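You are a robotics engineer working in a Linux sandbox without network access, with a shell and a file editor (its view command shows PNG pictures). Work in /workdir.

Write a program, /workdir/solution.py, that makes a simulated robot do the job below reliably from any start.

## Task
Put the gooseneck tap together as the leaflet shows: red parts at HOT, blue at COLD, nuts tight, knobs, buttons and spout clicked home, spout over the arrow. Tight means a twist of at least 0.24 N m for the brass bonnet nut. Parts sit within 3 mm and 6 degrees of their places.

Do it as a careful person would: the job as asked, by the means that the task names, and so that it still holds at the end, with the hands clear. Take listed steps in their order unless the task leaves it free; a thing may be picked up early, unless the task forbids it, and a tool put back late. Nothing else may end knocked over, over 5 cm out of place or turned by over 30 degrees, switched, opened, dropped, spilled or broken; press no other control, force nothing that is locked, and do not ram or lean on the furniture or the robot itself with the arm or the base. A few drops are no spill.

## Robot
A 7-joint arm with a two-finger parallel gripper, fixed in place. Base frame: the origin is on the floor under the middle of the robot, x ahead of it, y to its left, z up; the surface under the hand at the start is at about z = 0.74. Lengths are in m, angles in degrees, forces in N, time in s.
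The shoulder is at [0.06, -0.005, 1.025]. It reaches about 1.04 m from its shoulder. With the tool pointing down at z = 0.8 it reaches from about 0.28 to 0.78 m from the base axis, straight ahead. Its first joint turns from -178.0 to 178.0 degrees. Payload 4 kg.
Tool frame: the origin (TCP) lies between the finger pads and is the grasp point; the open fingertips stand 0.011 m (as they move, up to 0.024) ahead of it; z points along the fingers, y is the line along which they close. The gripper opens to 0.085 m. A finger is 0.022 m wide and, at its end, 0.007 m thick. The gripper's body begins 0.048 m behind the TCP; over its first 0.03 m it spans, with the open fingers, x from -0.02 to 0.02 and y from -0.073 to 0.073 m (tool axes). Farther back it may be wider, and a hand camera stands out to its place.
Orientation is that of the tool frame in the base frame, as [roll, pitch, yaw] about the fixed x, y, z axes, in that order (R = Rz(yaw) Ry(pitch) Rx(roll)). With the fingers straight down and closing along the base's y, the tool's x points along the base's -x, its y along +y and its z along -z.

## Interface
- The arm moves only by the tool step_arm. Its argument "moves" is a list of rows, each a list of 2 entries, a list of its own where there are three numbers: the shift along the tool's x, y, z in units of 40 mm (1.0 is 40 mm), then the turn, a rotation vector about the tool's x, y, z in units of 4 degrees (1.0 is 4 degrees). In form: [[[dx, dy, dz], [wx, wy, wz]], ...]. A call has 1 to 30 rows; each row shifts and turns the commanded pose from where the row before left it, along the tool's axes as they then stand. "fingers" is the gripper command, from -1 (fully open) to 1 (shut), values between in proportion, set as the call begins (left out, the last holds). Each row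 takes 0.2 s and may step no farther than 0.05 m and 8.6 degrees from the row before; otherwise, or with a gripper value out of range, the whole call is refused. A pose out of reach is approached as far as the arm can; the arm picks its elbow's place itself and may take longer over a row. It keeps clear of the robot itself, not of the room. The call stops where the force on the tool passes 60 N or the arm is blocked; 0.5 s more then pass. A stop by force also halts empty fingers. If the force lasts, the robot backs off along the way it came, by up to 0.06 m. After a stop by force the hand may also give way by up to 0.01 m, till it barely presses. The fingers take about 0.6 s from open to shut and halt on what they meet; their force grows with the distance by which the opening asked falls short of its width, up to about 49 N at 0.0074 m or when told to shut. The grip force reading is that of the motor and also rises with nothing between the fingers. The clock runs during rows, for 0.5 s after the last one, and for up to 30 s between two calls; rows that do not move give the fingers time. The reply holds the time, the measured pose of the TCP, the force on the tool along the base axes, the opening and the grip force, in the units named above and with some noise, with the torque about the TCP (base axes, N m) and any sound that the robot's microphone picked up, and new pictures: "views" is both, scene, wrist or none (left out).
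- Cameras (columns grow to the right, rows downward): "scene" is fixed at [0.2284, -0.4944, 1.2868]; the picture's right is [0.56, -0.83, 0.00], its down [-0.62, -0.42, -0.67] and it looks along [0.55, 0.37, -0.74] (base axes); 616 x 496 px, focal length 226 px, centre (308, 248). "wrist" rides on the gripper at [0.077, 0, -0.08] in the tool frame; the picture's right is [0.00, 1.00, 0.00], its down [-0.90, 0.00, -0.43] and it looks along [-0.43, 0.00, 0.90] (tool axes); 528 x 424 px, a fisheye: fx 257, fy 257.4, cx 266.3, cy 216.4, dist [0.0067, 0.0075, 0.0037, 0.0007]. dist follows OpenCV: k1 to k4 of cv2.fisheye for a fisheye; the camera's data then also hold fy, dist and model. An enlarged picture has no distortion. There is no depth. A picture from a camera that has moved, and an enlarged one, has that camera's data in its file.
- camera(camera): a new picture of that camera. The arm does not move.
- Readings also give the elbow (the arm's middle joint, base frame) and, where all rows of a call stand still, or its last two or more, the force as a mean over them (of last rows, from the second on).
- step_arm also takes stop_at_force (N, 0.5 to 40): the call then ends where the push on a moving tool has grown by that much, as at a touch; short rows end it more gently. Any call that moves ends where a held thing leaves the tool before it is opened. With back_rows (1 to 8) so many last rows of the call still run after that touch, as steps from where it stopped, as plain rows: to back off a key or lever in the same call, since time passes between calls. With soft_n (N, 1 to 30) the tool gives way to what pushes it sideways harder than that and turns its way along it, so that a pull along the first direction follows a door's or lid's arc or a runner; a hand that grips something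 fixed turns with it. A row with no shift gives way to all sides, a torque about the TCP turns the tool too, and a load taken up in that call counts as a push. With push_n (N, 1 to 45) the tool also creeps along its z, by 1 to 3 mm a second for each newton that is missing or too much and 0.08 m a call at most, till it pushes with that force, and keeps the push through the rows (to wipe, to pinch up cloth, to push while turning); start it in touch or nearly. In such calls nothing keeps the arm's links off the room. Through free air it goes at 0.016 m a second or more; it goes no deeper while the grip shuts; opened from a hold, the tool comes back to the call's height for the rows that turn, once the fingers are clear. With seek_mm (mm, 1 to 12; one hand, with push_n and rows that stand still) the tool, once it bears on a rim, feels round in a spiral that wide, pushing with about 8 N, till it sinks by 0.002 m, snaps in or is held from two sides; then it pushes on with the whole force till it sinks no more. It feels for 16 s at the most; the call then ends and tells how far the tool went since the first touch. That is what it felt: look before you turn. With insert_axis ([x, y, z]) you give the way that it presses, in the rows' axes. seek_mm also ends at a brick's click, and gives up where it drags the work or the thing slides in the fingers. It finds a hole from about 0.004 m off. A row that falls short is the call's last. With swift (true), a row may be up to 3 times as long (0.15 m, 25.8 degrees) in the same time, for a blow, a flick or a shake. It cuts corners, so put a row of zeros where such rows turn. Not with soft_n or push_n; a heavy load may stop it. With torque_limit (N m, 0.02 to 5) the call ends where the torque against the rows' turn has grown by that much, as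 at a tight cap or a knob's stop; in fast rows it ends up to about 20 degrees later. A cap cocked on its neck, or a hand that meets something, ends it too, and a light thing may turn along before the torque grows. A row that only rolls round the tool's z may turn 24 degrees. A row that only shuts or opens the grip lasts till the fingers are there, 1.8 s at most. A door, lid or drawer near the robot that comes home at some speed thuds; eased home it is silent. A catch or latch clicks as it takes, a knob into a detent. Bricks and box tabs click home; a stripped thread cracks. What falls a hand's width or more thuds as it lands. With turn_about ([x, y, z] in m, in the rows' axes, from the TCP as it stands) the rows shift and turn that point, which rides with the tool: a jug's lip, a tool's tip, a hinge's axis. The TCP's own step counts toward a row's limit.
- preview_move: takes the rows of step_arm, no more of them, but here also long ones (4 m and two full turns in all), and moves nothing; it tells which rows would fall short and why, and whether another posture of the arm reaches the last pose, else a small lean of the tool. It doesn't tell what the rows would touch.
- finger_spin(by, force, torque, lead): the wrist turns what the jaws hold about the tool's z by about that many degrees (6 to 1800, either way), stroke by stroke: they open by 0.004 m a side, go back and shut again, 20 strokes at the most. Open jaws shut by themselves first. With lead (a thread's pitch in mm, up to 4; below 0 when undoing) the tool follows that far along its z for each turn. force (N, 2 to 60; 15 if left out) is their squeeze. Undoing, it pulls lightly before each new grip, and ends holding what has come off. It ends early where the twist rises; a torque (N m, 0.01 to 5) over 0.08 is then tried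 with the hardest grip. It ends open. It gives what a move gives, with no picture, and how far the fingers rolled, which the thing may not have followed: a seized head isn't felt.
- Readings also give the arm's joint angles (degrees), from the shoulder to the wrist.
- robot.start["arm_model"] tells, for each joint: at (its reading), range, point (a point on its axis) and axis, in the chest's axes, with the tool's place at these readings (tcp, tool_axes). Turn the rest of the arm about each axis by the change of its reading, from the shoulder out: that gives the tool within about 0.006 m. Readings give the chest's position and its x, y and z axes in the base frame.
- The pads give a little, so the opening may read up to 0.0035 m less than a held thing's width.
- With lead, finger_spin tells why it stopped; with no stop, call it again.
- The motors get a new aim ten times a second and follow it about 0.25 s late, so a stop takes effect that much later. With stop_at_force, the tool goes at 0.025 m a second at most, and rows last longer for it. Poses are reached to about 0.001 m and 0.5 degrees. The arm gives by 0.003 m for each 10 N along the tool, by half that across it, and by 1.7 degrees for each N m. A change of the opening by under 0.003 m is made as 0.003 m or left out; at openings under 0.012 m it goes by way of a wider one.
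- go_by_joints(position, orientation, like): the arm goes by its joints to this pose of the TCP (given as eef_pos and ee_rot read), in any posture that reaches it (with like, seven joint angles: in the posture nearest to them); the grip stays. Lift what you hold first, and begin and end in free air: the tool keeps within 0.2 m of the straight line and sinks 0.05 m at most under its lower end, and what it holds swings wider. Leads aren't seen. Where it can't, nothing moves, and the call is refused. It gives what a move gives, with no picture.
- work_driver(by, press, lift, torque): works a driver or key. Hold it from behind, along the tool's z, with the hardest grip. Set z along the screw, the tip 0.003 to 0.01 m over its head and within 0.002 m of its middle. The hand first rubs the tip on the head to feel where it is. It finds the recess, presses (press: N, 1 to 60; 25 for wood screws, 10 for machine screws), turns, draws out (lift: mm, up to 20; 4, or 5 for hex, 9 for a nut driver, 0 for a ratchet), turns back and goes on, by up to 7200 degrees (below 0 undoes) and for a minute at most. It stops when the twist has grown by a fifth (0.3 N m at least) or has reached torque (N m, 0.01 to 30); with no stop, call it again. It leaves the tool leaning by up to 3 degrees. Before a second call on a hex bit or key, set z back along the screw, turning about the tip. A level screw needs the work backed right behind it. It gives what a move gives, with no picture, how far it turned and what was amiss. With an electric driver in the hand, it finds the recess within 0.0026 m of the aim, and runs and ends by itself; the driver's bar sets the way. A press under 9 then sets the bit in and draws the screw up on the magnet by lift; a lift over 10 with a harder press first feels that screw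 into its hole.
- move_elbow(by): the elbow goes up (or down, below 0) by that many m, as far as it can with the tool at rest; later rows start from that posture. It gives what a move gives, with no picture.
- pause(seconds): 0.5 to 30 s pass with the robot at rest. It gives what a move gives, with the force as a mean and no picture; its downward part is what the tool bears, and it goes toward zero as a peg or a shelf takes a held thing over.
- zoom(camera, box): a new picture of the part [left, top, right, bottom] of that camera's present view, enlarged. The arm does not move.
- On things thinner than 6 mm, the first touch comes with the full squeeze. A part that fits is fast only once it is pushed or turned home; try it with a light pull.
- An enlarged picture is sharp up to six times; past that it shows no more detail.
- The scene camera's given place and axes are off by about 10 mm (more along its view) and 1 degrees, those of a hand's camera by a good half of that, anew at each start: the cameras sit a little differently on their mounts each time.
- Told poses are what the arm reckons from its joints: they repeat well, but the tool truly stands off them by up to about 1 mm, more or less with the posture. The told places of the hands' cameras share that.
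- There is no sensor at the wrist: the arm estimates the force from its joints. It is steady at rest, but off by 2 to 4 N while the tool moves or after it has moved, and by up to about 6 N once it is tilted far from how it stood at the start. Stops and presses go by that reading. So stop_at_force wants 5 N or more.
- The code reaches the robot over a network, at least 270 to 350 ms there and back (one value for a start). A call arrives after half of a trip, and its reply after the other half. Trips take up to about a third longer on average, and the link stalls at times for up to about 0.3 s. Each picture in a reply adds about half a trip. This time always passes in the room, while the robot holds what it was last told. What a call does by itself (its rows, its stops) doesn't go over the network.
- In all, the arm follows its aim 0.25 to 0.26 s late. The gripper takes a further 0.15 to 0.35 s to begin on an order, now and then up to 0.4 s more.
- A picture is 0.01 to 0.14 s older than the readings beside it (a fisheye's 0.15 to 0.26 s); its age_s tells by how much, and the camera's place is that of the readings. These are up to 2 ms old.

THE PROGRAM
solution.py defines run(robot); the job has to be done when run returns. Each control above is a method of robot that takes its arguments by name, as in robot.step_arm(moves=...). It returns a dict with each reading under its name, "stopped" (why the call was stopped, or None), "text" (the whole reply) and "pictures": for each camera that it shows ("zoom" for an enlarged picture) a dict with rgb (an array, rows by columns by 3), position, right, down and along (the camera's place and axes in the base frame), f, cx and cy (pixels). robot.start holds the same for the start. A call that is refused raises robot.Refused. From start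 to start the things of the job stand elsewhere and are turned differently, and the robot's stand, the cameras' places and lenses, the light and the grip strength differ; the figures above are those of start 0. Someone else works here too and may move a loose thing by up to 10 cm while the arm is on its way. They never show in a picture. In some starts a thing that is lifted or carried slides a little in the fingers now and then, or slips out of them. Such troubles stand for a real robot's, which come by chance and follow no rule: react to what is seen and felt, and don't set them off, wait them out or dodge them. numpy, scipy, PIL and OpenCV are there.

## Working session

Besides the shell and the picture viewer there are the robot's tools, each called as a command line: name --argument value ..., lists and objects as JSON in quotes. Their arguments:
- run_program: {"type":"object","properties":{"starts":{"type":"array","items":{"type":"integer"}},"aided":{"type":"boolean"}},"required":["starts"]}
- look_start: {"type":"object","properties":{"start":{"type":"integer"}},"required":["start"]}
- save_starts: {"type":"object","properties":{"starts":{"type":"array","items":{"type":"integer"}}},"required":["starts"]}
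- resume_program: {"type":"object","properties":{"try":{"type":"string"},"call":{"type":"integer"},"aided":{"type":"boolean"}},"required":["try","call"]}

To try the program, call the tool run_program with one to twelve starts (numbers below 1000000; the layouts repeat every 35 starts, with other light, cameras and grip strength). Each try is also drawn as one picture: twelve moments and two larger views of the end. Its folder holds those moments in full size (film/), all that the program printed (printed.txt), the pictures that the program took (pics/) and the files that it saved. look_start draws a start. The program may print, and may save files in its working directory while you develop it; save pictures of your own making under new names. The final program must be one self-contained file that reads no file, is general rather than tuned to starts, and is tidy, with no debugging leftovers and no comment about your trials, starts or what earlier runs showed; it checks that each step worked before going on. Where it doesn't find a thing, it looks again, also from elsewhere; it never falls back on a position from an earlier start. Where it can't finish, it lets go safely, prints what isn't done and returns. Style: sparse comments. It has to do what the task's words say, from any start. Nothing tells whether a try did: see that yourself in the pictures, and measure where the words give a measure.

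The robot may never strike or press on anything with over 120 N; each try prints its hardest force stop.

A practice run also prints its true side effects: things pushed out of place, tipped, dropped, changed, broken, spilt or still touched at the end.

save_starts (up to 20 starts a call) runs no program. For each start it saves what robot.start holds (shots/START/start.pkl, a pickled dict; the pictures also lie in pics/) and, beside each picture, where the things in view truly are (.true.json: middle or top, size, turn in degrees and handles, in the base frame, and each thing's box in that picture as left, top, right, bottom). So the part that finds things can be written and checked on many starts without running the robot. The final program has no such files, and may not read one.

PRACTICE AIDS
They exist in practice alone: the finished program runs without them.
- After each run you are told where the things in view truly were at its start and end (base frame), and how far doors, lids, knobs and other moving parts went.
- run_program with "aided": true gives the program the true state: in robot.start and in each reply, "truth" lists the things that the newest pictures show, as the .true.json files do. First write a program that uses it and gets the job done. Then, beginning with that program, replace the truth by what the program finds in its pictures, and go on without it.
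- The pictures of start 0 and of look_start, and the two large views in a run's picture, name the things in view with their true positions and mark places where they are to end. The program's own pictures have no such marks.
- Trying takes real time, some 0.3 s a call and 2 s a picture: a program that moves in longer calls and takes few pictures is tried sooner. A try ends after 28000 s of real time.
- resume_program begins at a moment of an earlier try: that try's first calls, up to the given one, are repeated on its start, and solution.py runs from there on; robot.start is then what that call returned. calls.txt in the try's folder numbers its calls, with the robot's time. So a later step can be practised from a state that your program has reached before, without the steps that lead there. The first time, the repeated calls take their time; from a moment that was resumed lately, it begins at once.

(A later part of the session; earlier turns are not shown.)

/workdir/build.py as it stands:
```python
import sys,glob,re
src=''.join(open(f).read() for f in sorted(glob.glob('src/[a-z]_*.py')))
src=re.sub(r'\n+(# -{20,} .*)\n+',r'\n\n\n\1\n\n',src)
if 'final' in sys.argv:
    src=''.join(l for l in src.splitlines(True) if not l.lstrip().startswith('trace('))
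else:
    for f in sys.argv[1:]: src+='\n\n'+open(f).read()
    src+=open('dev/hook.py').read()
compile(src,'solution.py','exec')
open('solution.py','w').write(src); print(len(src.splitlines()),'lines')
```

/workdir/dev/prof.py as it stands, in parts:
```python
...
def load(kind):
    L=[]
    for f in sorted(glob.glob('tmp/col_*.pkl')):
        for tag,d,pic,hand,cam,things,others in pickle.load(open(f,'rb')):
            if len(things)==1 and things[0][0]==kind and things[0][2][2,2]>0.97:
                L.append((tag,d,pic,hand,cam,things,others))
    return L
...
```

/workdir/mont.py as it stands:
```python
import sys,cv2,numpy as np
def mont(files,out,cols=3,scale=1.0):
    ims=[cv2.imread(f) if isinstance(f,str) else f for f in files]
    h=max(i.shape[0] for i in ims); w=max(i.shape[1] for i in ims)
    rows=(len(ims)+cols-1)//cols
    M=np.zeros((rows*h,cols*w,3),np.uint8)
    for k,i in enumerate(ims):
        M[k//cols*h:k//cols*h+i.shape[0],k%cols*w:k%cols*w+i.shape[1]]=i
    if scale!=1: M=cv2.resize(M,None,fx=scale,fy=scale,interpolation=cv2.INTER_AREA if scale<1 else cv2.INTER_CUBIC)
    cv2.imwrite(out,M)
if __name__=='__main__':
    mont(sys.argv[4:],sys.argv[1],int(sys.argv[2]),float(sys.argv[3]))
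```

run_program --starts '[20,21,22,23,24,25,26,27,28,29]'

```text
start 20: the program ran to its end; ended at 759 s after 260 calls; force stops 0; side effects: none; picture: runs/028_start20/film.png
truly, at the start (base frame, m): red cartridge middle [0.728, -0.155, 0.766], turned -60.0 degrees; blue cartridge middle [0.476, 0.191, 0.766], turned 48.0 degrees; chrome spout collar middle [0.728, -0.395, 0.756], turned 138.0 degrees; brass bonnet nut middle [0.774, 0.145, 0.748], turned 137.0 degrees; brass bonnet nut middle [0.732, -0.038, 0.748], turned -166.0 degrees; white tap knob middle [0.441, -0.432, 0.755], turned 150.0 degrees; white tap knob middle [0.577, -0.412, 0.755], turned 65.0 degrees; red index button middle [0.623, 0.093, 0.747], turned -92.0 degrees; blue index button middle [0.536, 0.067, 0.747], turned -122.0 degrees; gooseneck spout middle [0.666, -0.5, 0.835], turned -90.0 degrees
truly, at the end (base frame, m): chrome spout collar middle [0.61, -0.2, 0.806], turned 109.0 degrees; brass bonnet nut middle [0.61, -0.301, 0.81], turned 95.0 degrees; brass bonnet nut middle [0.61, -0.098, 0.81], turned -148.0 degrees; white tap knob middle [0.61, -0.098, 0.835], turned -171.0 degrees; white tap knob middle [0.61, -0.301, 0.835], turned 155.0 degrees; red index button middle [0.61, -0.098, 0.852], turned -102.0 degrees; blue index button middle [0.61, -0.301, 0.852], turned -161.0 degrees; gooseneck spout middle [0.558, -0.199, 0.885], turned -90.0 degrees
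The tap is assembled.

start 21: the program ran to its end; ended at 794 s after 263 calls; force stops 0; side effects: none; picture: runs/028_start21/film.png
truly, at the start (base frame, m): red cartridge middle [0.79, -0.015, 0.766], turned 178.0 degrees; blue cartridge middle [0.762, 0.037, 0.766], turned 147.0 degrees; chrome spout collar middle [0.576, -0.338, 0.756], turned 25.0 degrees; brass bonnet nut middle [0.563, 0.169, 0.748], turned -7.0 degrees; brass bonnet nut middle [0.495, 0.008, 0.748], turned 62.0 degrees; white tap knob middle [0.506, -0.149, 0.755], turned -36.0 degrees; white tap knob middle [0.448, -0.368, 0.755], turned 122.0 degrees; red index button middle [0.475, 0.207, 0.747], turned 20.0 degrees; blue index button middle [0.406, -0.055, 0.747], turned 160.0 degrees; gooseneck spout middle [0.716, -0.4, 0.835], turned -90.0 degrees
truly, at the end (base frame, m): chrome spout collar middle [0.661, -0.1, 0.806], turned 66.0 degrees; brass bonnet nut middle [0.66, 0.002, 0.81], turned -27.0 degrees; brass bonnet nut middle [0.66, -0.201, 0.81], turned 42.0 degrees; white tap knob middle [0.66, 0.002, 0.835], turned -15.0 degrees; white tap knob middle [0.66, -0.201, 0.835], turned 143.0 degrees; red index button middle [0.66, 0.002, 0.852], turned -11.0 degrees; blue index button middle [0.66, -0.201, 0.852], turned 150.0 degrees; gooseneck spout middle [0.608, -0.1, 0.885], turned -90.0 degrees
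collar: the collar is no longer there
The tap is assembled.

start 22: the program ran to its end; ended at 757 s after 260 calls; force stops 0; side effects: none; picture: runs/028_start22/film.png
truly, at the start (base frame, m): red cartridge middle [0.55, 0.184, 0.766], turned -129.0 degrees; blue cartridge middle [0.702, -0.108, 0.766], turned -9.0 degrees; chrome spout collar middle [0.372, -0.278, 0.756], turned -42.0 degrees; brass bonnet nut middle [0.657, 0.317, 0.748], turned -21.0 degrees; brass bonnet nut middle [0.745, 0.042, 0.748], turned 178.0 degrees; white tap knob middle [0.496, -0.297, 0.755], turned 7.0 degrees; white tap knob middle [0.466, -0.438, 0.755], turned -168.0 degrees; red index button middle [0.574, 0.133, 0.747], turned -98.0 degrees; blue index button middle [0.417, 0.064, 0.747], turned -98.0 degrees; gooseneck spout middle [0.666, -0.4, 0.835], turned -90.0 degrees
truly, at the end (base frame, m): chrome spout collar middle [0.61, -0.1, 0.806], turned -82.0 degrees; brass bonnet nut middle [0.61, -0.201, 0.81], turned -102.0 degrees; brass bonnet nut middle [0.61, 0.002, 0.81], turned 176.0 degrees; white tap knob middle [0.61, -0.201, 0.835], turned -4.0 degrees; white tap knob middle [0.61, 0.002, 0.835], turned -119.0 degrees; red index button middle [0.61, 0.002, 0.852], turned -108.0 degrees; blue index button middle [0.61, -0.201, 0.852], turned -128.0 degrees; gooseneck spout middle [0.558, -0.1, 0.885], turned -89.0 degrees
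The tap is assembled.

start 23: the program ran to its end; ended at 800 s after 258 calls; force stops 0; side effects: none; picture: runs/028_start23/film.png
truly, at the start (base frame, m): red cartridge middle [0.73, -0.248, 0.766], turned 135.0 degrees; blue cartridge middle [0.827, 0.104, 0.766], turned -160.0 degrees; chrome spout collar middle [0.742, -0.11, 0.756], turned 30.0 degrees; brass bonnet nut middle [0.554, 0.019, 0.748], turned 97.0 degrees; brass bonnet nut middle [0.632, 0.08, 0.748], turned -166.0 degrees; white tap knob middle [0.377, -0.402, 0.755], turned 76.0 degrees; white tap knob middle [0.424, -0.532, 0.755], turned -101.0 degrees; red index button middle [0.406, 0.117, 0.747], turned -145.0 degrees; blue index button middle [0.549, -0.062, 0.747], turned -140.0 degrees; gooseneck spout middle [0.667, -0.55, 0.835], turned -90.0 degrees
truly, at the end (base frame, m): chrome spout collar middle [0.61, -0.249, 0.806], turned -9.0 degrees; brass bonnet nut middle [0.61, -0.148, 0.81], turned 85.0 degrees; brass bonnet nut middle [0.61, -0.351, 0.81], turned 163.0 degrees; white tap knob middle [0.61, -0.148, 0.835], turned 117.0 degrees; white tap knob middle [0.61, -0.351, 0.835], turned -71.0 degrees; red index button middle [0.61, -0.148, 0.852], turned -178.0 degrees; blue index button middle [0.61, -0.351, 0.852], turned 80.0 degrees; gooseneck spout middle [0.558, -0.248, 0.885], turned -92.0 degrees
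The tap is assembled.

start 24: the program ran to its end; ended at 933 s after 319 calls; force stops 0; side effects: none; picture: runs/028_start24/film.png
truly, at the start (base frame, m): red cartridge middle [0.416, 0.228, 0.766], turned -57.0 degrees; blue cartridge middle [0.682, 0.584, 0.766], turned 34.0 degrees; chrome spout collar middle [0.696, 0.153, 0.756], turned -151.0 degrees; brass bonnet nut middle [0.62, 0.416, 0.748], turned 162.0 degrees; brass bonnet nut middle [0.569, 0.341, 0.748], turned 133.0 degrees; white tap knob middle [0.341, -0.02, 0.755], turned -79.0 degrees; white tap knob middle [0.459, -0.042, 0.755], turned -26.0 degrees; red index button middle [0.506, 0.443, 0.747], turned 112.0 degrees; blue index button middle [0.443, 0.424, 0.747], turned -140.0 degrees; gooseneck spout middle [0.666, -0.15, 0.835], turned -90.0 degrees
truly, at the end (base frame, m): chrome spout collar middle [0.61, 0.151, 0.806], turned -72.0 degrees; brass bonnet nut middle [0.61, 0.049, 0.81], turned 171.0 degrees; brass bonnet nut middle [0.61, 0.252, 0.81], turned 64.0 degrees; white tap knob middle [0.61, 0.049, 0.835], turned -66.0 degrees; white tap knob middle [0.61, 0.252, 0.835], turned 14.0 degrees; red index button middle [0.61, 0.252, 0.852], turned 101.0 degrees; blue index button middle [0.61, 0.049, 0.852], turned 179.0 degrees; gooseneck spout middle [0.558, 0.151, 0.885], turned -91.0 degrees
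nut: the part slipped out of the fingers
button: the part slipped out of the fingers
The tap is assembled.

start 25: the program ran to its end; ended at 773 s after 258 calls; force stops 0; side effects: none; picture: runs/028_start25/film.png
truly, at the start (base frame, m): red cartridge middle [0.659, 0.128, 0.766], turned 179.0 degrees; blue cartridge middle [0.551, -0.091, 0.766], turned -151.0 degrees; chrome spout collar middle [0.506, -0.161, 0.756], turned 142.0 degrees; brass bonnet nut middle [0.553, 0.106, 0.748], turned 80.0 degrees; brass bonnet nut middle [0.65, 0.073, 0.748], turned -124.0 degrees; white tap knob middle [0.439, -0.321, 0.755], turned -95.0 degrees; white tap knob middle [0.522, -0.419, 0.755], turned 19.0 degrees; red index button middle [0.536, 0.176, 0.747], turned 132.0 degrees; blue index button middle [0.594, -0.016, 0.747], turned 144.0 degrees; gooseneck spout middle [0.716, -0.5, 0.835], turned -90.0 degrees
truly, at the end (base frame, m): chrome spout collar middle [0.661, -0.2, 0.806], turned 88.0 degrees; brass bonnet nut middle [0.66, -0.301, 0.81], turned 81.0 degrees; brass bonnet nut middle [0.66, -0.098, 0.81], turned -142.0 degrees; white tap knob middle [0.66, -0.098, 0.835], turned -64.0 degrees; white tap knob middle [0.66, -0.301, 0.835], turned 30.0 degrees; red index button middle [0.66, -0.098, 0.852], turned 95.0 degrees; blue index button middle [0.66, -0.301, 0.852], turned 5.0 degrees; gooseneck spout middle [0.608, -0.2, 0.885], turned -89.0 degrees
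The tap is assembled.

start 26: the program ran to its end; ended at 886 s after 316 calls; force stops 0; side effects: none; picture: runs/028_start26/film.png
truly, at the start (base frame, m): red cartridge middle [0.725, -0.124, 0.766], turned -50.0 degrees; blue cartridge middle [0.549, -0.21, 0.766], turned 92.0 degrees; chrome spout collar middle [0.803, -0.223, 0.756], turned 53.0 degrees; brass bonnet nut middle [0.582, 0.123, 0.748], turned -52.0 degrees; brass bonnet nut middle [0.761, -0.015, 0.748], turned 116.0 degrees; white tap knob middle [0.556, -0.346, 0.755], turned -8.0 degrees; white tap knob middle [0.456, -0.459, 0.755], turned 69.0 degrees; red index button middle [0.588, 0.268, 0.747], turned -166.0 degrees; blue index button middle [0.627, 0.014, 0.747], turned -42.0 degrees; gooseneck spout middle [0.716, -0.5, 0.835], turned -90.0 degrees
truly, at the end (base frame, m): chrome spout collar middle [0.661, -0.2, 0.806], turned -4.0 degrees; brass bonnet nut middle [0.66, -0.098, 0.81], turned -72.0 degrees; brass bonnet nut middle [0.66, -0.301, 0.81], turned 151.0 degrees; white tap knob middle [0.66, -0.301, 0.835], turned -38.0 degrees; white tap knob middle [0.66, -0.098, 0.835], turned 109.0 degrees; red index button middle [0.66, -0.098, 0.852], turned 154.0 degrees; blue index button middle [0.66, -0.301, 0.852], turned -32.0 degrees; gooseneck spout middle [0.608, -0.2, 0.885], turned -90.0 degrees
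nut: the part slipped out of the fingers
nut: the arm was held up on its way
nut: the fingers did not close on the nut
nut: the nut is no longer there
The tap is assembled.

start 27: the program ran to its end; ended at 783 s after 260 calls; force stops 0; side effects: none; picture: runs/028_start27/film.png
truly, at the start (base frame, m): red cartridge middle [0.44, 0.068, 0.766], turned -148.0 degrees; blue cartridge middle [0.466, -0.053, 0.766], turned -74.0 degrees; chrome spout collar middle [0.504, -0.242, 0.756], turned 174.0 degrees; brass bonnet nut middle [0.614, 0.236, 0.748], turned 37.0 degrees; brass bonnet nut middle [0.652, 0.114, 0.748], turned -35.0 degrees; white tap knob middle [0.478, -0.329, 0.755], turned -57.0 degrees; white tap knob middle [0.699, -0.468, 0.755], turned 99.0 degrees; red index button middle [0.464, 0.214, 0.747], turned -66.0 degrees; blue index button middle [0.508, 0.138, 0.747], turned 116.0 degrees; gooseneck spout middle [0.716, -0.4, 0.835], turned -90.0 degrees
truly, at the end (base frame, m): chrome spout collar middle [0.66, -0.1, 0.806], turned 125.0 degrees; brass bonnet nut middle [0.66, 0.002, 0.81], turned 16.0 degrees; brass bonnet nut middle [0.66, -0.201, 0.81], turned -129.0 degrees; white tap knob middle [0.66, 0.002, 0.835], turned 3.0 degrees; white tap knob middle [0.66, -0.201, 0.835], turned 68.0 degrees; red index button middle [0.66, 0.002, 0.852], turned -96.0 degrees; blue index button middle [0.66, -0.201, 0.852], turned 76.0 degrees; gooseneck spout middle [0.608, -0.1, 0.885], turned -90.0 degrees
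The tap is assembled.

start 28: the program ran to its end; ended at 765 s after 260 calls; force stops 0; side effects: none; picture: runs/028_start28/film.png
truly, at the start (base frame, m): red cartridge middle [0.72, -0.028, 0.766], turned 168.0 degrees; blue cartridge middle [0.736, 0.038, 0.766], turned -18.0 degrees; chrome spout collar middle [0.471, -0.297, 0.756], turned -20.0 degrees; brass bonnet nut middle [0.512, 0.207, 0.748], turned 8.0 degrees; brass bonnet nut middle [0.597, 0.145, 0.748], turned -23.0 degrees; white tap knob middle [0.527, -0.392, 0.755], turned 148.0 degrees; white tap knob middle [0.515, -0.528, 0.755], turned 123.0 degrees; red index button middle [0.512, 0.27, 0.747], turned 107.0 degrees; blue index button middle [0.523, 0.054, 0.747], turned -114.0 degrees; gooseneck spout middle [0.666, -0.45, 0.835], turned -90.0 degrees
truly, at the end (base frame, m): chrome spout collar middle [0.61, -0.149, 0.806], turned -69.0 degrees; brass bonnet nut middle [0.61, -0.251, 0.81], turned -72.0 degrees; brass bonnet nut middle [0.61, -0.048, 0.81], turned -55.0 degrees; white tap knob middle [0.61, -0.251, 0.835], turned -152.0 degrees; white tap knob middle [0.61, -0.048, 0.835], turned 173.0 degrees; red index button middle [0.61, -0.048, 0.852], turned 68.0 degrees; blue index button middle [0.61, -0.251, 0.852], turned -114.0 degrees; gooseneck spout middle [0.558, -0.15, 0.885], turned -90.0 degrees
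The tap is assembled.

start 29: the program ran to its end; ended at 801 s after 274 calls; force stops 0; side effects: none; picture: runs/028_start29/film.png
truly, at the start (base frame, m): red cartridge middle [0.357, 0.131, 0.766], turned 106.0 degrees; blue cartridge middle [0.448, 0.081, 0.766], turned -178.0 degrees; chrome spout collar middle [0.54, -0.259, 0.756], turned 9.0 degrees; brass bonnet nut middle [0.649, 0.309, 0.748], turned -128.0 degrees; brass bonnet nut middle [0.566, 0.241, 0.748], turned 61.0 degrees; white tap knob middle [0.317, -0.23, 0.755], turned -175.0 degrees; white tap knob middle [0.593, -0.456, 0.755], turned -130.0 degrees; red index button middle [0.499, 0.248, 0.747], turned 93.0 degrees; blue index button middle [0.505, -0.003, 0.747], turned 123.0 degrees; gooseneck spout middle [0.666, -0.35, 0.835], turned -90.0 degrees
truly, at the end (base frame, m): chrome spout collar middle [0.61, -0.05, 0.806], turned 19.0 degrees; brass bonnet nut middle [0.61, -0.151, 0.81], turned -176.0 degrees; brass bonnet nut middle [0.61, 0.052, 0.81], turned 38.0 degrees; white tap knob middle [0.61, 0.052, 0.835], turned -125.0 degrees; white tap knob middle [0.61, -0.151, 0.835], turned -90.0 degrees; red index button middle [0.61, 0.052, 0.852], turned 81.0 degrees; blue index button middle [0.61, -0.151, 0.852], turned 123.0 degrees; gooseneck spout middle [0.558, -0.05, 0.885], turned -90.0 degrees
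nut: the fingers did not close on the nut
nut: the nut is no longer there
The tap is assembled.
```

```bash
cd /workdir; head -3 runs/028_start26/calls.txt | cut -c1-200; grep -n "finger_spin" runs/028_start26/calls.txt | cut -c1-220; grep -c . runs/028_start26/calls.txt; grep -in "stop\|block\|reach" runs/028_start26/calls.txt | cut -c1-160 | head -20; ls runs/028_start26 runs/028_start26/pics | head -20 | tr '\n' ' '
```

```text
1 3.5 s step_arm
2 11.2 s go_by_joints
3 12.4 s step_arm
81:81 228.6 s finger_spin
82:82 283.1 s finger_spin
154:154 503.2 s finger_spin
155:155 568.8 s finger_spin
316
runs/028_start26: calls.txt film film.png pics printed.txt solution.py  runs/028_start26/pics: 000_scene.json 000_scene.png 000_wrist.json 000_wrist.png 006_wrist.json 006_wrist.png 009_wrist.json 009_wrist.png 011_wrist.json 011_wrist.png 012_zoom.json 
```

```bash
cd /workdir; cp solution.py tmp/final_028.py; python3 - <<'E'
exec(open('dev/rp.py').read())
import collections
ends=collections.Counter(); heard=collections.Counter()
for d in sorted(glob.glob('runs/024_*')):
    first,log=pickle.load(open(d+'/log.pkl','rb'))
    n=0
    for name,k,r in log:
        if isinstance(r,str): continue
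        if name=='finger_spin': ends[' | '.join(l for l in r['text'].splitlines() if 'twist' in l or 'stop' in l and 'so far' not in l)[:230]]+=1
        for l in r['text'].splitlines():
            if l.startswith('heard'): heard[l.split(' at ')[0][:50]]+=1
for k,v in ends.most_common(6): print(v,k)
print(heard)
E
python3 build.py
```

```text
20 
20 stopped: the twist at the wrist rose to the torque asked for
Counter({'heard: snap': 50, 'heard: thud': 1})
1831 lines
```

run_program --starts '[26]' --aided true

```text
start 26: the program ran to its end; ended at 747 s after 257 calls; force stops 0; side effects: none; picture: runs/029_start26/film.png
truly, at the start (base frame, m): red cartridge middle [0.725, -0.124, 0.766], turned -50.0 degrees; blue cartridge middle [0.549, -0.21, 0.766], turned 92.0 degrees; chrome spout collar middle [0.803, -0.223, 0.756], turned 53.0 degrees; brass bonnet nut middle [0.582, 0.123, 0.748], turned -52.0 degrees; brass bonnet nut middle [0.761, -0.015, 0.748], turned 116.0 degrees; white tap knob middle [0.556, -0.346, 0.755], turned -8.0 degrees; white tap knob middle [0.456, -0.459, 0.755], turned 69.0 degrees; red index button middle [0.588, 0.268, 0.747], turned -166.0 degrees; blue index button middle [0.627, 0.014, 0.747], turned -42.0 degrees; gooseneck spout middle [0.716, -0.5, 0.835], turned -90.0 degrees
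truly, at the end (base frame, m): chrome spout collar middle [0.66, -0.2, 0.806], turned -7.0 degrees; brass bonnet nut middle [0.66, -0.098, 0.81], turned -71.0 degrees; brass bonnet nut middle [0.66, -0.301, 0.81], turned 173.0 degrees; white tap knob middle [0.66, -0.301, 0.835], turned -38.0 degrees; white tap knob middle [0.66, -0.098, 0.835], turned 109.0 degrees; red index button middle [0.66, -0.098, 0.852], turned 154.0 degrees; blue index button middle [0.66, -0.301, 0.852], turned -44.0 degrees; gooseneck spout middle [0.608, -0.199, 0.885], turned -90.0 degrees
The tap is assembled.
```

```bash
cd /workdir; awk '$1>=83 && $1<=150 {printf "%s:%s%s ", $1, substr($4,1,2), ($4=="step_arm"? "(" $2-t ")":"")} {t=$2}' runs/028_start26/calls.txt; python3 - <<'E'
import cv2,glob,os
from mont import mont
ims=[]
for f in sorted(glob.glob('/workdir/runs/028_start26/pics/*.png')):
    n=int(os.path.basename(f)[:3])
    if 86<=n<=148:
        I=cv2.resize(cv2.imread(f),(396,330)); cv2.putText(I,str(n),(5,25),0,0.9,(0,255,255),2); ims.append(I)
mont(ims,'/workdir/tmp/m.png',6,0.75); print(len(ims))
E
```

```text
83:st(2.2) 84:st(4.4) 85:ca 86:zo 87:st(1.3) 88:st(3.4) 89:zo 90:st(2.4) 91:st(2) 92:st(1.7) 93:st(0.9) 94:st(1.1) 95:st(4.4) 96:ca 97:zo 98:st(7.7) 99:ca 100:zo 101:st(1.2) 102:st(3.4) 103:zo 104:st(1.9) 105:st(1.6) 106:st(2.2) 107:st(7.6) 108:st(1.6) 109:ca 110:zo 111:zo 112:st(2.6) 113:st(6.8) 114:st(3.4) 115:ca 116:zo 117:st(1.3) 118:st(3.4) 119:zo 120:st(2.2) 121:st(2) 122:st(3.8) 123:st(6.8) 124:st(3.6) 125:zo 126:st(1.6) 127:st(3) 128:st(1.4) 129:st(2.4) 130:st(3.5) 131:go 132:st(1.2) 133:st(2.9) 134:ca 135:zo 136:st(4.3) 137:ca 138:zo 139:st(1.3) 140:st(3.2) 141:zo 142:st(2.2) 143:st(2) 144:st(1) 145:st(4) 146:zo 147:st(2.2) 148:st(5.9) 149:st(1.4) 150:st(2.4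) 16
```

View /workdir/tmp/m.png

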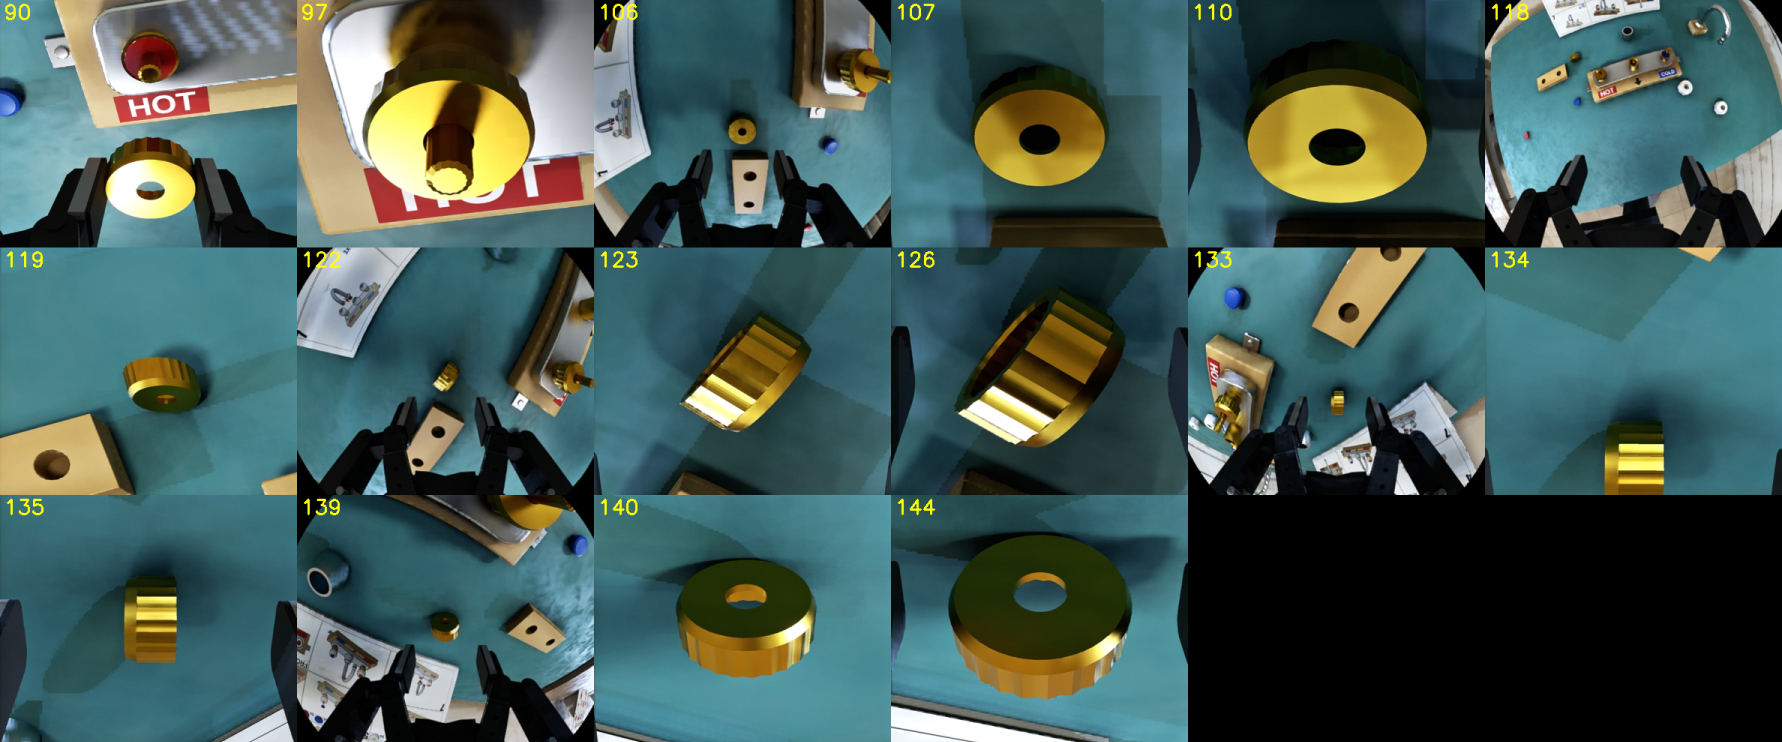

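```bash
cd /workdir; awk '$1>=48 && $1<=82 {printf "%s:%s%s ", $1, substr($4,1,2), ($4=="step_arm"? "(" $2-t ")":"")} {t=$2}' runs/028_start26/calls.txt; cat > solution.py <<'E'
def run(robot):
    r = robot.start
    print(r['eef_pos'], r['ee_rot'], r['wrist_force'], r.get('mean force'), r['opening'], r['joint angles'], r['stopped'])
    print(r['text'].splitlines()[-2:])
E
```

```text
48:ca 49:zo 50:st(1.3) 51:st(3.4) 52:zo 53:st(1.7) 54:st(1.5) 55:st(2) 56:st(2.3) 57:zo 58:st(2) 59:st(4.7) 60:st(1.4) 61:st(2.3) 62:zo 63:st(10) 64:ca 65:zo 66:st(1.3) 67:st(3.2) 68:zo 69:st(2.4) 70:st(2) 71:st(1.1) 72:st(3) 73:zo 74:st(2.3) 75:st(5.7) 76:st(1.4) 77:st(2.4) 78:zo 79:st(1.9) 80:st(2.4) 81:fi 82:fi 
```

resume_program --try "028_start26" --call 104 --aided true

```text
start 26: the program ran to its end; ended at 324 s after 0 calls; force stops 0; side effects: nf nut1 is still touched; picture: runs/030_start26/film.png
truly, at the start (base frame, m): red cartridge middle [0.725, -0.124, 0.766], turned -50.0 degrees; blue cartridge middle [0.549, -0.21, 0.766], turned 92.0 degrees; chrome spout collar middle [0.803, -0.223, 0.756], turned 53.0 degrees; brass bonnet nut middle [0.582, 0.123, 0.748], turned -52.0 degrees; brass bonnet nut middle [0.761, -0.015, 0.748], turned 116.0 degrees; white tap knob middle [0.556, -0.346, 0.755], turned -8.0 degrees; white tap knob middle [0.456, -0.459, 0.755], turned 69.0 degrees; red index button middle [0.588, 0.268, 0.747], turned -166.0 degrees; blue index button middle [0.627, 0.014, 0.747], turned -42.0 degrees; gooseneck spout middle [0.716, -0.5, 0.835], turned -90.0 degrees
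truly, at the end (base frame, m): chrome spout collar middle [0.803, -0.223, 0.756], turned 53.0 degrees; brass bonnet nut middle [0.66, -0.098, 0.81], turned -72.0 degrees; brass bonnet nut middle [0.779, -0.017, 0.758], turned 119.0 degrees; white tap knob middle [0.556, -0.346, 0.755], turned -8.0 degrees; white tap knob middle [0.456, -0.459, 0.755], turned 69.0 degrees; red index button middle [0.588, 0.268, 0.747], turned -166.0 degrees; blue index button middle [0.627, 0.014, 0.747], turned -42.0 degrees; leaflet middle [1.0, -0.181, 0.873], turned -93.0 degrees
[0.7764, -0.0135, 0.7738] [179.9, -15.1, -60.3] [1.5, -0.1, 1.4] [1.5, 0.18, 1.46] 0.0167 [11.3, 67.6, 20.5, 45.2, -5.9, 62.1, -62.2] None
['chest position: [0.0, -0.0001, 1.0248]', 'chest axes: [[1.0, 0.0, 0.0], [0.0, 1.0, 0.0], [0.0, 0.0, 1.0]]']
```

```bash
cd /workdir; wc -l solution.py tmp/final_028.py; cat solution.py; diff -r src tmp/src_028 && echo "src same as tested"; cmp tmp/final_028.py runs/028_start20/solution.py && echo "backup is the tested file"
```

```text
    4 solution.py
 1746 tmp/final_028.py
 1750 total
def run(robot):
    r = robot.start
    print(r['eef_pos'], r['ee_rot'], r['wrist_force'], r.get('mean force'), r['opening'], r['joint angles'], r['stopped'])
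    print(r['text'].splitlines()[-2:])
src same as tested
backup is the tested file
```

resume_program --try "028_start26" --call 94 --aided true

```text
start 26: the program ran to its end; ended at 304 s after 0 calls; force stops 0; side effects: none; picture: runs/031_start26/film.png
truly, at the start (base frame, m): red cartridge middle [0.725, -0.124, 0.766], turned -50.0 degrees; blue cartridge middle [0.549, -0.21, 0.766], turned 92.0 degrees; chrome spout collar middle [0.803, -0.223, 0.756], turned 53.0 degrees; brass bonnet nut middle [0.582, 0.123, 0.748], turned -52.0 degrees; brass bonnet nut middle [0.761, -0.015, 0.748], turned 116.0 degrees; white tap knob middle [0.556, -0.346, 0.755], turned -8.0 degrees; white tap knob middle [0.456, -0.459, 0.755], turned 69.0 degrees; red index button middle [0.588, 0.268, 0.747], turned -166.0 degrees; blue index button middle [0.627, 0.014, 0.747], turned -42.0 degrees; gooseneck spout middle [0.716, -0.5, 0.835], turned -90.0 degrees
truly, at the end (base frame, m): red cartridge middle [0.66, -0.098, 0.818], turned -64.0 degrees; chrome spout collar middle [0.803, -0.223, 0.756], turned 53.0 degrees; brass bonnet nut middle [0.66, -0.098, 0.81], turned -72.0 degrees; brass bonnet nut middle [0.779, -0.018, 0.758], turned 84.0 degrees; white tap knob middle [0.556, -0.346, 0.755], turned -8.0 degrees; white tap knob middle [0.456, -0.459, 0.755], turned 69.0 degrees; red index button middle [0.588, 0.268, 0.747], turned -166.0 degrees; blue index button middle [0.627, 0.014, 0.747], turned -42.0 degrees; gooseneck spout middle [0.716, -0.5, 0.835], turned -90.0 degrees; leaflet middle [1.0, -0.181, 0.873], turned -93.0 degrees
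[0.7598, -0.0142, 0.8505] [-179.8, -0.1, -90.1] [1.8, -0.4, 1.7] None 0.0 [3.3, 66.7, 20.4, 29.9, -18.7, 84.8, -83.3] None
['chest position: [0.0, -0.0001, 1.0248]', 'chest axes: [[1.0, 0.0, 0.0], [0.0, 1.0, 0.0], [0.0, 0.0, 1.0]]']
```

```bash
cd /workdir && cp tmp/final_028.py solution.py && wc -l solution.py && python3 dev/lint.py; md5sum solution.py tmp/final_028.py; ls runs | tail -15; head -60 solution.py
```

```text
1746 solution.py
unused def run
791445b00f60736453c69422d027bda1  solution.py
791445b00f60736453c69422d027bda1  tmp/final_028.py
026_start49
027_start37
028_start20
028_start21
028_start22
028_start23
028_start24
028_start25
028_start26
028_start27
028_start28
028_start29
029_start26
030_start26
031_start26
"""Assembles the gooseneck tap: cartridges, nuts, knobs, buttons, collar, spout."""
from collections import Counter, namedtuple
from contextlib import suppress
from itertools import product
from operator import itemgetter

import cv2
import numpy as np
from numpy.lib.stride_tricks import sliding_window_view
from scipy.optimize import least_squares
from scipy.spatial import ConvexHull, cKDTree
from scipy.spatial.transform import Rotation

MM = 0.001
X, Y, Z = np.eye(3)


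class Failed(Exception):
    """A step did not work; it may be tried again."""


class GivenUp(Exception):
    """The job can't be finished."""


# ---------------------------------------------------------------- geometry

def unit(v):
    return v / (np.linalg.norm(v, axis=-1, keepdims=True) + 1e-12)


def turn(vector):
    """Rotation matrix of a rotation vector in degrees."""
    return Rotation.from_rotvec(vector, degrees=True).as_matrix()


def turn_of(R):
    return Rotation.from_matrix(R).as_rotvec(degrees=True)


def angle(a, b):
    return np.degrees(np.arctan2(np.linalg.norm(np.cross(a, b)), a @ b))


def swing(a, b):
    """Shortest rotation that takes direction a to direction b."""
    return turn(unit(np.cross(a, b) + 1e-9 * X) * angle(a, b))


def bearing(v):
    return np.degrees(np.arctan2(v[1], v[0]))


def wrap(degrees):
    return (degrees + 180) % 360 - 180


def apart(a, b):
    """Horizontal distance."""
    return np.linalg.norm((a - b)[..., :2], axis=-1)
```

run_program --starts '[30,31,32,33,34]'

```text
start 30: the program ran to its end; ended at 894 s after 318 calls; force stops 0; side effects: none; picture: runs/032_start30/film.png
truly, at the start (base frame, m): red cartridge middle [0.749, 0.337, 0.766], turned -116.0 degrees; blue cartridge middle [0.545, 0.228, 0.766], turned -92.0 degrees; chrome spout collar middle [0.431, -0.057, 0.756], turned 128.0 degrees; brass bonnet nut middle [0.67, 0.39, 0.748], turned -151.0 degrees; brass bonnet nut middle [0.605, 0.25, 0.748], turned -87.0 degrees; white tap knob middle [0.502, -0.268, 0.755], turned 49.0 degrees; white tap knob middle [0.561, -0.46, 0.755], turned -60.0 degrees; red index button middle [0.507, 0.384, 0.747], turned 124.0 degrees; blue index button middle [0.578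, 0.156, 0.747], turned 68.0 degrees; gooseneck spout middle [0.666, -0.35, 0.835], turned -90.0 degrees
truly, at the end (base frame, m): chrome spout collar middle [0.61, -0.05, 0.806], turned 44.0 degrees; brass bonnet nut middle [0.61, -0.151, 0.81], turned 170.0 degrees; brass bonnet nut middle [0.61, 0.052, 0.81], turned -152.0 degrees; white tap knob middle [0.61, 0.052, 0.835], turned 69.0 degrees; white tap knob middle [0.61, -0.151, 0.835], turned 158.0 degrees; red index button middle [0.61, 0.052, 0.852], turned 93.0 degrees; blue index button middle [0.61, -0.151, 0.852], turned -27.0 degrees; gooseneck spout middle [0.558, -0.05, 0.885], turned -89.0 degrees
nut: the part slipped out of the fingers
knob: the part slipped out of the fingers
collar: the collar is no longer there
The tap is assembled.

start 31: the program ran to its end; ended at 787 s after 274 calls; force stops 0; side effects: none; picture: runs/032_start31/film.png
truly, at the start (base frame, m): red cartridge middle [0.709, -0.001, 0.766], turned 71.0 degrees; blue cartridge middle [0.692, -0.081, 0.766], turned -51.0 degrees; chrome spout collar middle [0.773, -0.171, 0.756], turned -159.0 degrees; brass bonnet nut middle [0.55, 0.197, 0.748], turned -139.0 degrees; brass bonnet nut middle [0.543, 0.054, 0.748], turned -96.0 degrees; white tap knob middle [0.566, -0.36, 0.755], turned 153.0 degrees; white tap knob middle [0.505, -0.493, 0.755], turned 50.0 degrees; red index button middle [0.657, 0.27, 0.747], turned -21.0 degrees; blue index button middle [0.629, 0.189, 0.747], turned 93.0 degrees; gooseneck spout middle [0.666, -0.45, 0.835], turned -90.0 degrees
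truly, at the end (base frame, m): chrome spout collar middle [0.61, -0.15, 0.806], turned 141.0 degrees; brass bonnet nut middle [0.61, -0.048, 0.81], turned -167.0 degrees; brass bonnet nut middle [0.61, -0.251, 0.81], turned -76.0 degrees; white tap knob middle [0.61, -0.251, 0.835], turned -118.0 degrees; white tap knob middle [0.61, -0.048, 0.835], turned 95.0 degrees; red index button middle [0.61, -0.048, 0.852], turned -38.0 degrees; blue index button middle [0.61, -0.251, 0.852], turned 72.0 degrees; gooseneck spout middle [0.558, -0.149, 0.885], turned -90.0 degrees
button: the part slipped out of the fingers
The tap is assembled.

start 32: the program ran to its end; ended at 771 s after 269 calls; force stops 0; side effects: none; picture: runs/032_start32/film.png
truly, at the start (base frame, m): red cartridge middle [0.706, -0.079, 0.766], turned -71.0 degrees; blue cartridge middle [0.425, -0.075, 0.766], turned 121.0 degrees; chrome spout collar middle [0.701, -0.212, 0.756], turned -101.0 degrees; brass bonnet nut middle [0.638, 0.127, 0.748], turned -65.0 degrees; brass bonnet nut middle [0.601, 0.046, 0.748], turned -108.0 degrees; white tap knob middle [0.452, -0.339, 0.755], turned 77.0 degrees; white tap knob middle [0.361, -0.535, 0.755], turned 89.0 degrees; red index button middle [0.709, 0.205, 0.747], turned 92.0 degrees; blue index button middle [0.561, -0.055, 0.747], turned -103.0 degrees; gooseneck spout middle [0.667, -0.55, 0.835], turned -90.0 degrees
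truly, at the end (base frame, m): chrome spout collar middle [0.61, -0.25, 0.806], turned -171.0 degrees; brass bonnet nut middle [0.61, -0.351, 0.81], turned -77.0 degrees; brass bonnet nut middle [0.61, -0.148, 0.81], turned -141.0 degrees; white tap knob middle [0.61, -0.351, 0.835], turned 87.0 degrees; white tap knob middle [0.61, -0.148, 0.835], turned 130.0 degrees; red index button middle [0.61, -0.148, 0.852], turned 53.0 degrees; blue index button middle [0.61, -0.351, 0.852], turned 117.0 degrees; gooseneck spout middle [0.558, -0.249, 0.885], turned -91.0 degrees
The tap is assembled.

start 33: the program ran to its end; ended at 766 s after 259 calls; force stops 0; side effects: none; picture: runs/032_start33/film.png
truly, at the start (base frame, m): red cartridge middle [0.347, 0.263, 0.766], turned 36.0 degrees; blue cartridge middle [0.748, 0.108, 0.766], turned -58.0 degrees; chrome spout collar middle [0.736, -0.088, 0.756], turned 175.0 degrees; brass bonnet nut middle [0.563, 0.365, 0.748], turned 115.0 degrees; brass bonnet nut middle [0.505, 0.139, 0.748], turned 58.0 degrees; white tap knob middle [0.494, -0.177, 0.755], turned -75.0 degrees; white tap knob middle [0.34, -0.31, 0.755], turned -87.0 degrees; red index button middle [0.619, 0.338, 0.747], turned -16.0 degrees; blue index button middle [0.504, 0.271, 0.747], turned 149.0 degrees; gooseneck spout middle [0.666, -0.35, 0.835], turned -90.0 degrees
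truly, at the end (base frame, m): chrome spout collar middle [0.611, -0.05, 0.806], turned 135.0 degrees; brass bonnet nut middle [0.61, -0.151, 0.81], turned 93.0 degrees; brass bonnet nut middle [0.61, 0.052, 0.81], turned 67.0 degrees; white tap knob middle [0.61, -0.151, 0.835], turned -85.0 degrees; white tap knob middle [0.61, 0.052, 0.835], turned -27.0 degrees; red index button middle [0.61, 0.052, 0.852], turned -26.0 degrees; blue index button middle [0.61, -0.151, 0.852], turned 109.0 degrees; gooseneck spout middle [0.558, -0.049, 0.885], turned -91.0 degrees
The tap is assembled.

start 34: the program ran to its end; ended at 755 s after 263 calls; force stops 0; side effects: none; picture: runs/032_start34/film.png
truly, at the start (base frame, m): red cartridge middle [0.501, -0.033, 0.766], turned -148.0 degrees; blue cartridge middle [0.505, -0.139, 0.766], turned -81.0 degrees; chrome spout collar middle [0.639, -0.557, 0.756], turned -165.0 degrees; brass bonnet nut middle [0.63, 0.247, 0.748], turned -15.0 degrees; brass bonnet nut middle [0.574, 0.108, 0.748], turned 69.0 degrees; white tap knob middle [0.442, -0.294, 0.755], turned 87.0 degrees; white tap knob middle [0.473, -0.495, 0.755], turned -62.0 degrees; red index button middle [0.586, 0.174, 0.747], turned -16.0 degrees; blue index button middle [0.498, 0.116, 0.747], turned -60.0 degrees; gooseneck spout middle [0.666, -0.45, 0.835], turned -90.0 degrees
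truly, at the end (base frame, m): chrome spout collar middle [0.611, -0.15, 0.806], turned 114.0 degrees; brass bonnet nut middle [0.61, -0.048, 0.81], turned -17.0 degrees; brass bonnet nut middle [0.61, -0.251, 0.81], turned 11.0 degrees; white tap knob middle [0.61, -0.251, 0.835], turned 107.0 degrees; white tap knob middle [0.61, -0.048, 0.835], turned -12.0 degrees; red index button middle [0.61, -0.048, 0.852], turned -36.0 degrees; blue index button middle [0.61, -0.251, 0.852], turned -99.0 degrees; gooseneck spout middle [0.558, -0.149, 0.885], turned -91.0 degrees
The tap is assembled.
```

```bash
cd /workdir && md5sum solution.py tmp/final_028.py && for s in 20 21 22 23 24 25 26 27 28 29; do echo "== $s: $(tr '\n' '|' < runs/028_start$s/printed.txt)"; done; for s in 30 31 32 33 34; do echo "== $s: $(tr '\n' '|' < runs/032_start$s/printed.txt)"; done; ls runs/032_start30 runs/032_start30/film
```

```text
791445b00f60736453c69422d027bda1  solution.py
791445b00f60736453c69422d027bda1  tmp/final_028.py
== 20: The tap is assembled.|
== 21: collar: the collar is no longer there|The tap is assembled.|
== 22: The tap is assembled.|
== 23: The tap is assembled.|
== 24: nut: the part slipped out of the fingers|button: the part slipped out of the fingers|The tap is assembled.|
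== 25: The tap is assembled.|
== 26: nut: the part slipped out of the fingers|nut: the arm was held up on its way|nut: the fingers did not close on the nut|nut: the nut is no longer there|The tap is assembled.|
== 27: The tap is assembled.|
== 28: The tap is assembled.|
== 29: nut: the fingers did not close on the nut|nut: the nut is no longer there|The tap is assembled.|
== 30: nut: the part slipped out of the fingers|knob: the part slipped out of the fingers|collar: the collar is no longer there|The tap is assembled.|
== 31: button: the part slipped out of the fingers|The tap is assembled.|
== 32: The tap is assembled.|
== 33: The tap is assembled.|
== 34: The tap is assembled.|
runs/032_start30:
calls.txt
film
film.png
pics
printed.txt
solution.py

runs/032_start30/film:
00_0s.png
01_34s.png
02_56s.png
03_82s.png
04_108s.png
05_132s.png
06_173s.png
07_336s.png
08_518s.png
09_643s.png
10_754s.png
11_894s.png
```

View /workdir/runs/032_start30/film.png

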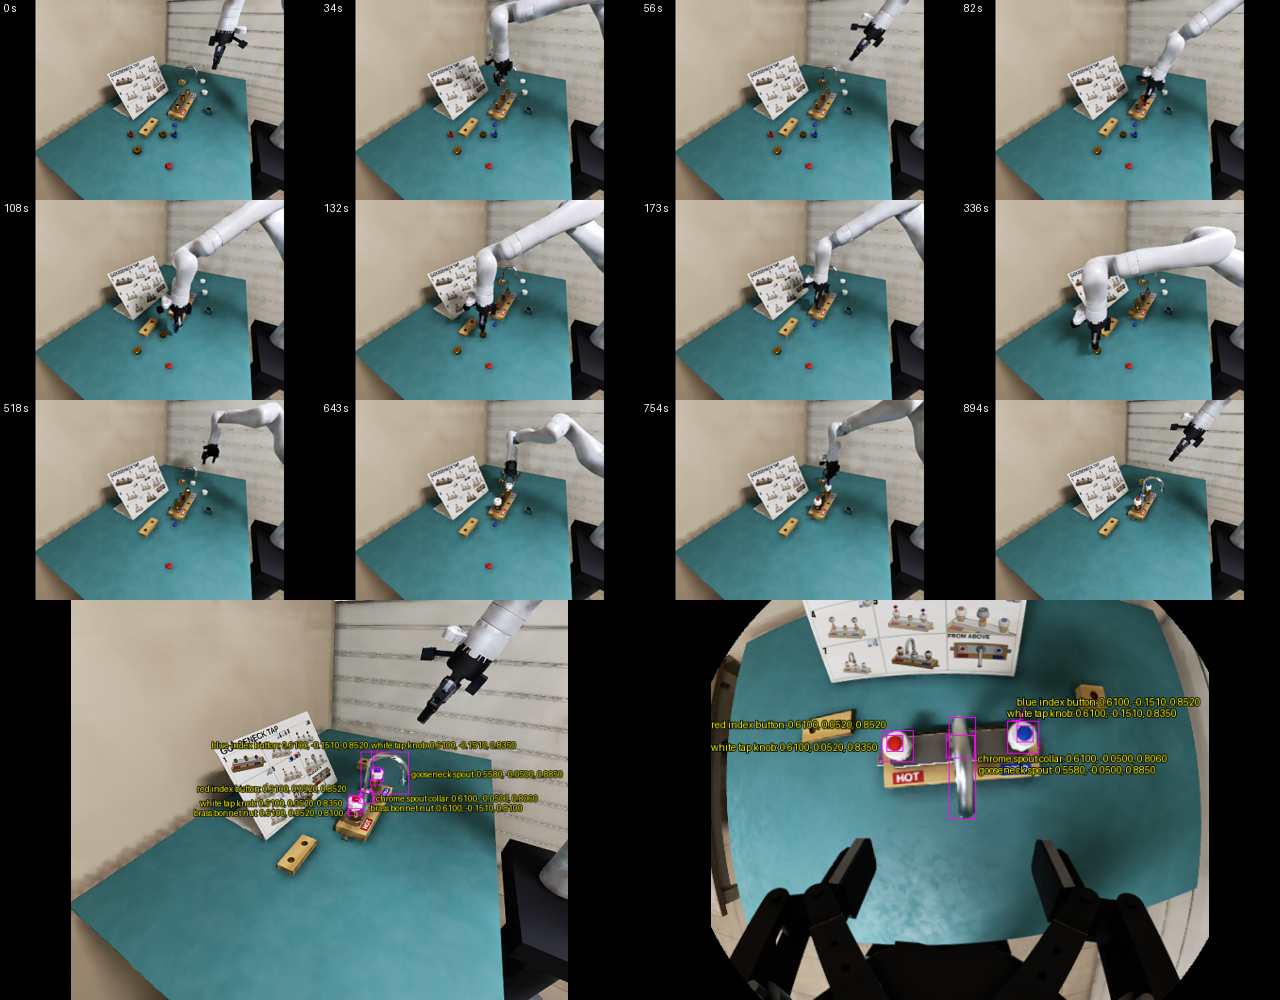

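```bash
cd /workdir && python3 -c "
from PIL import Image
ims=[Image.open(f'runs/032_start{s}/film.png').crop((710,600,1210,1000)) for s in (31,32,33,34)]
o=Image.new('RGB',(1000,800))
for i,m in enumerate(ims): o.paste(m,((i%2)*500,(i//2)*400))
o.save('tmp/ends_032.png')
"; for s in 30 31 32 33 34; do cmp runs/032_start$s/solution.py solution.py && echo same $s; done
```

```text
same 30
same 31
same 32
same 33
same 34
```

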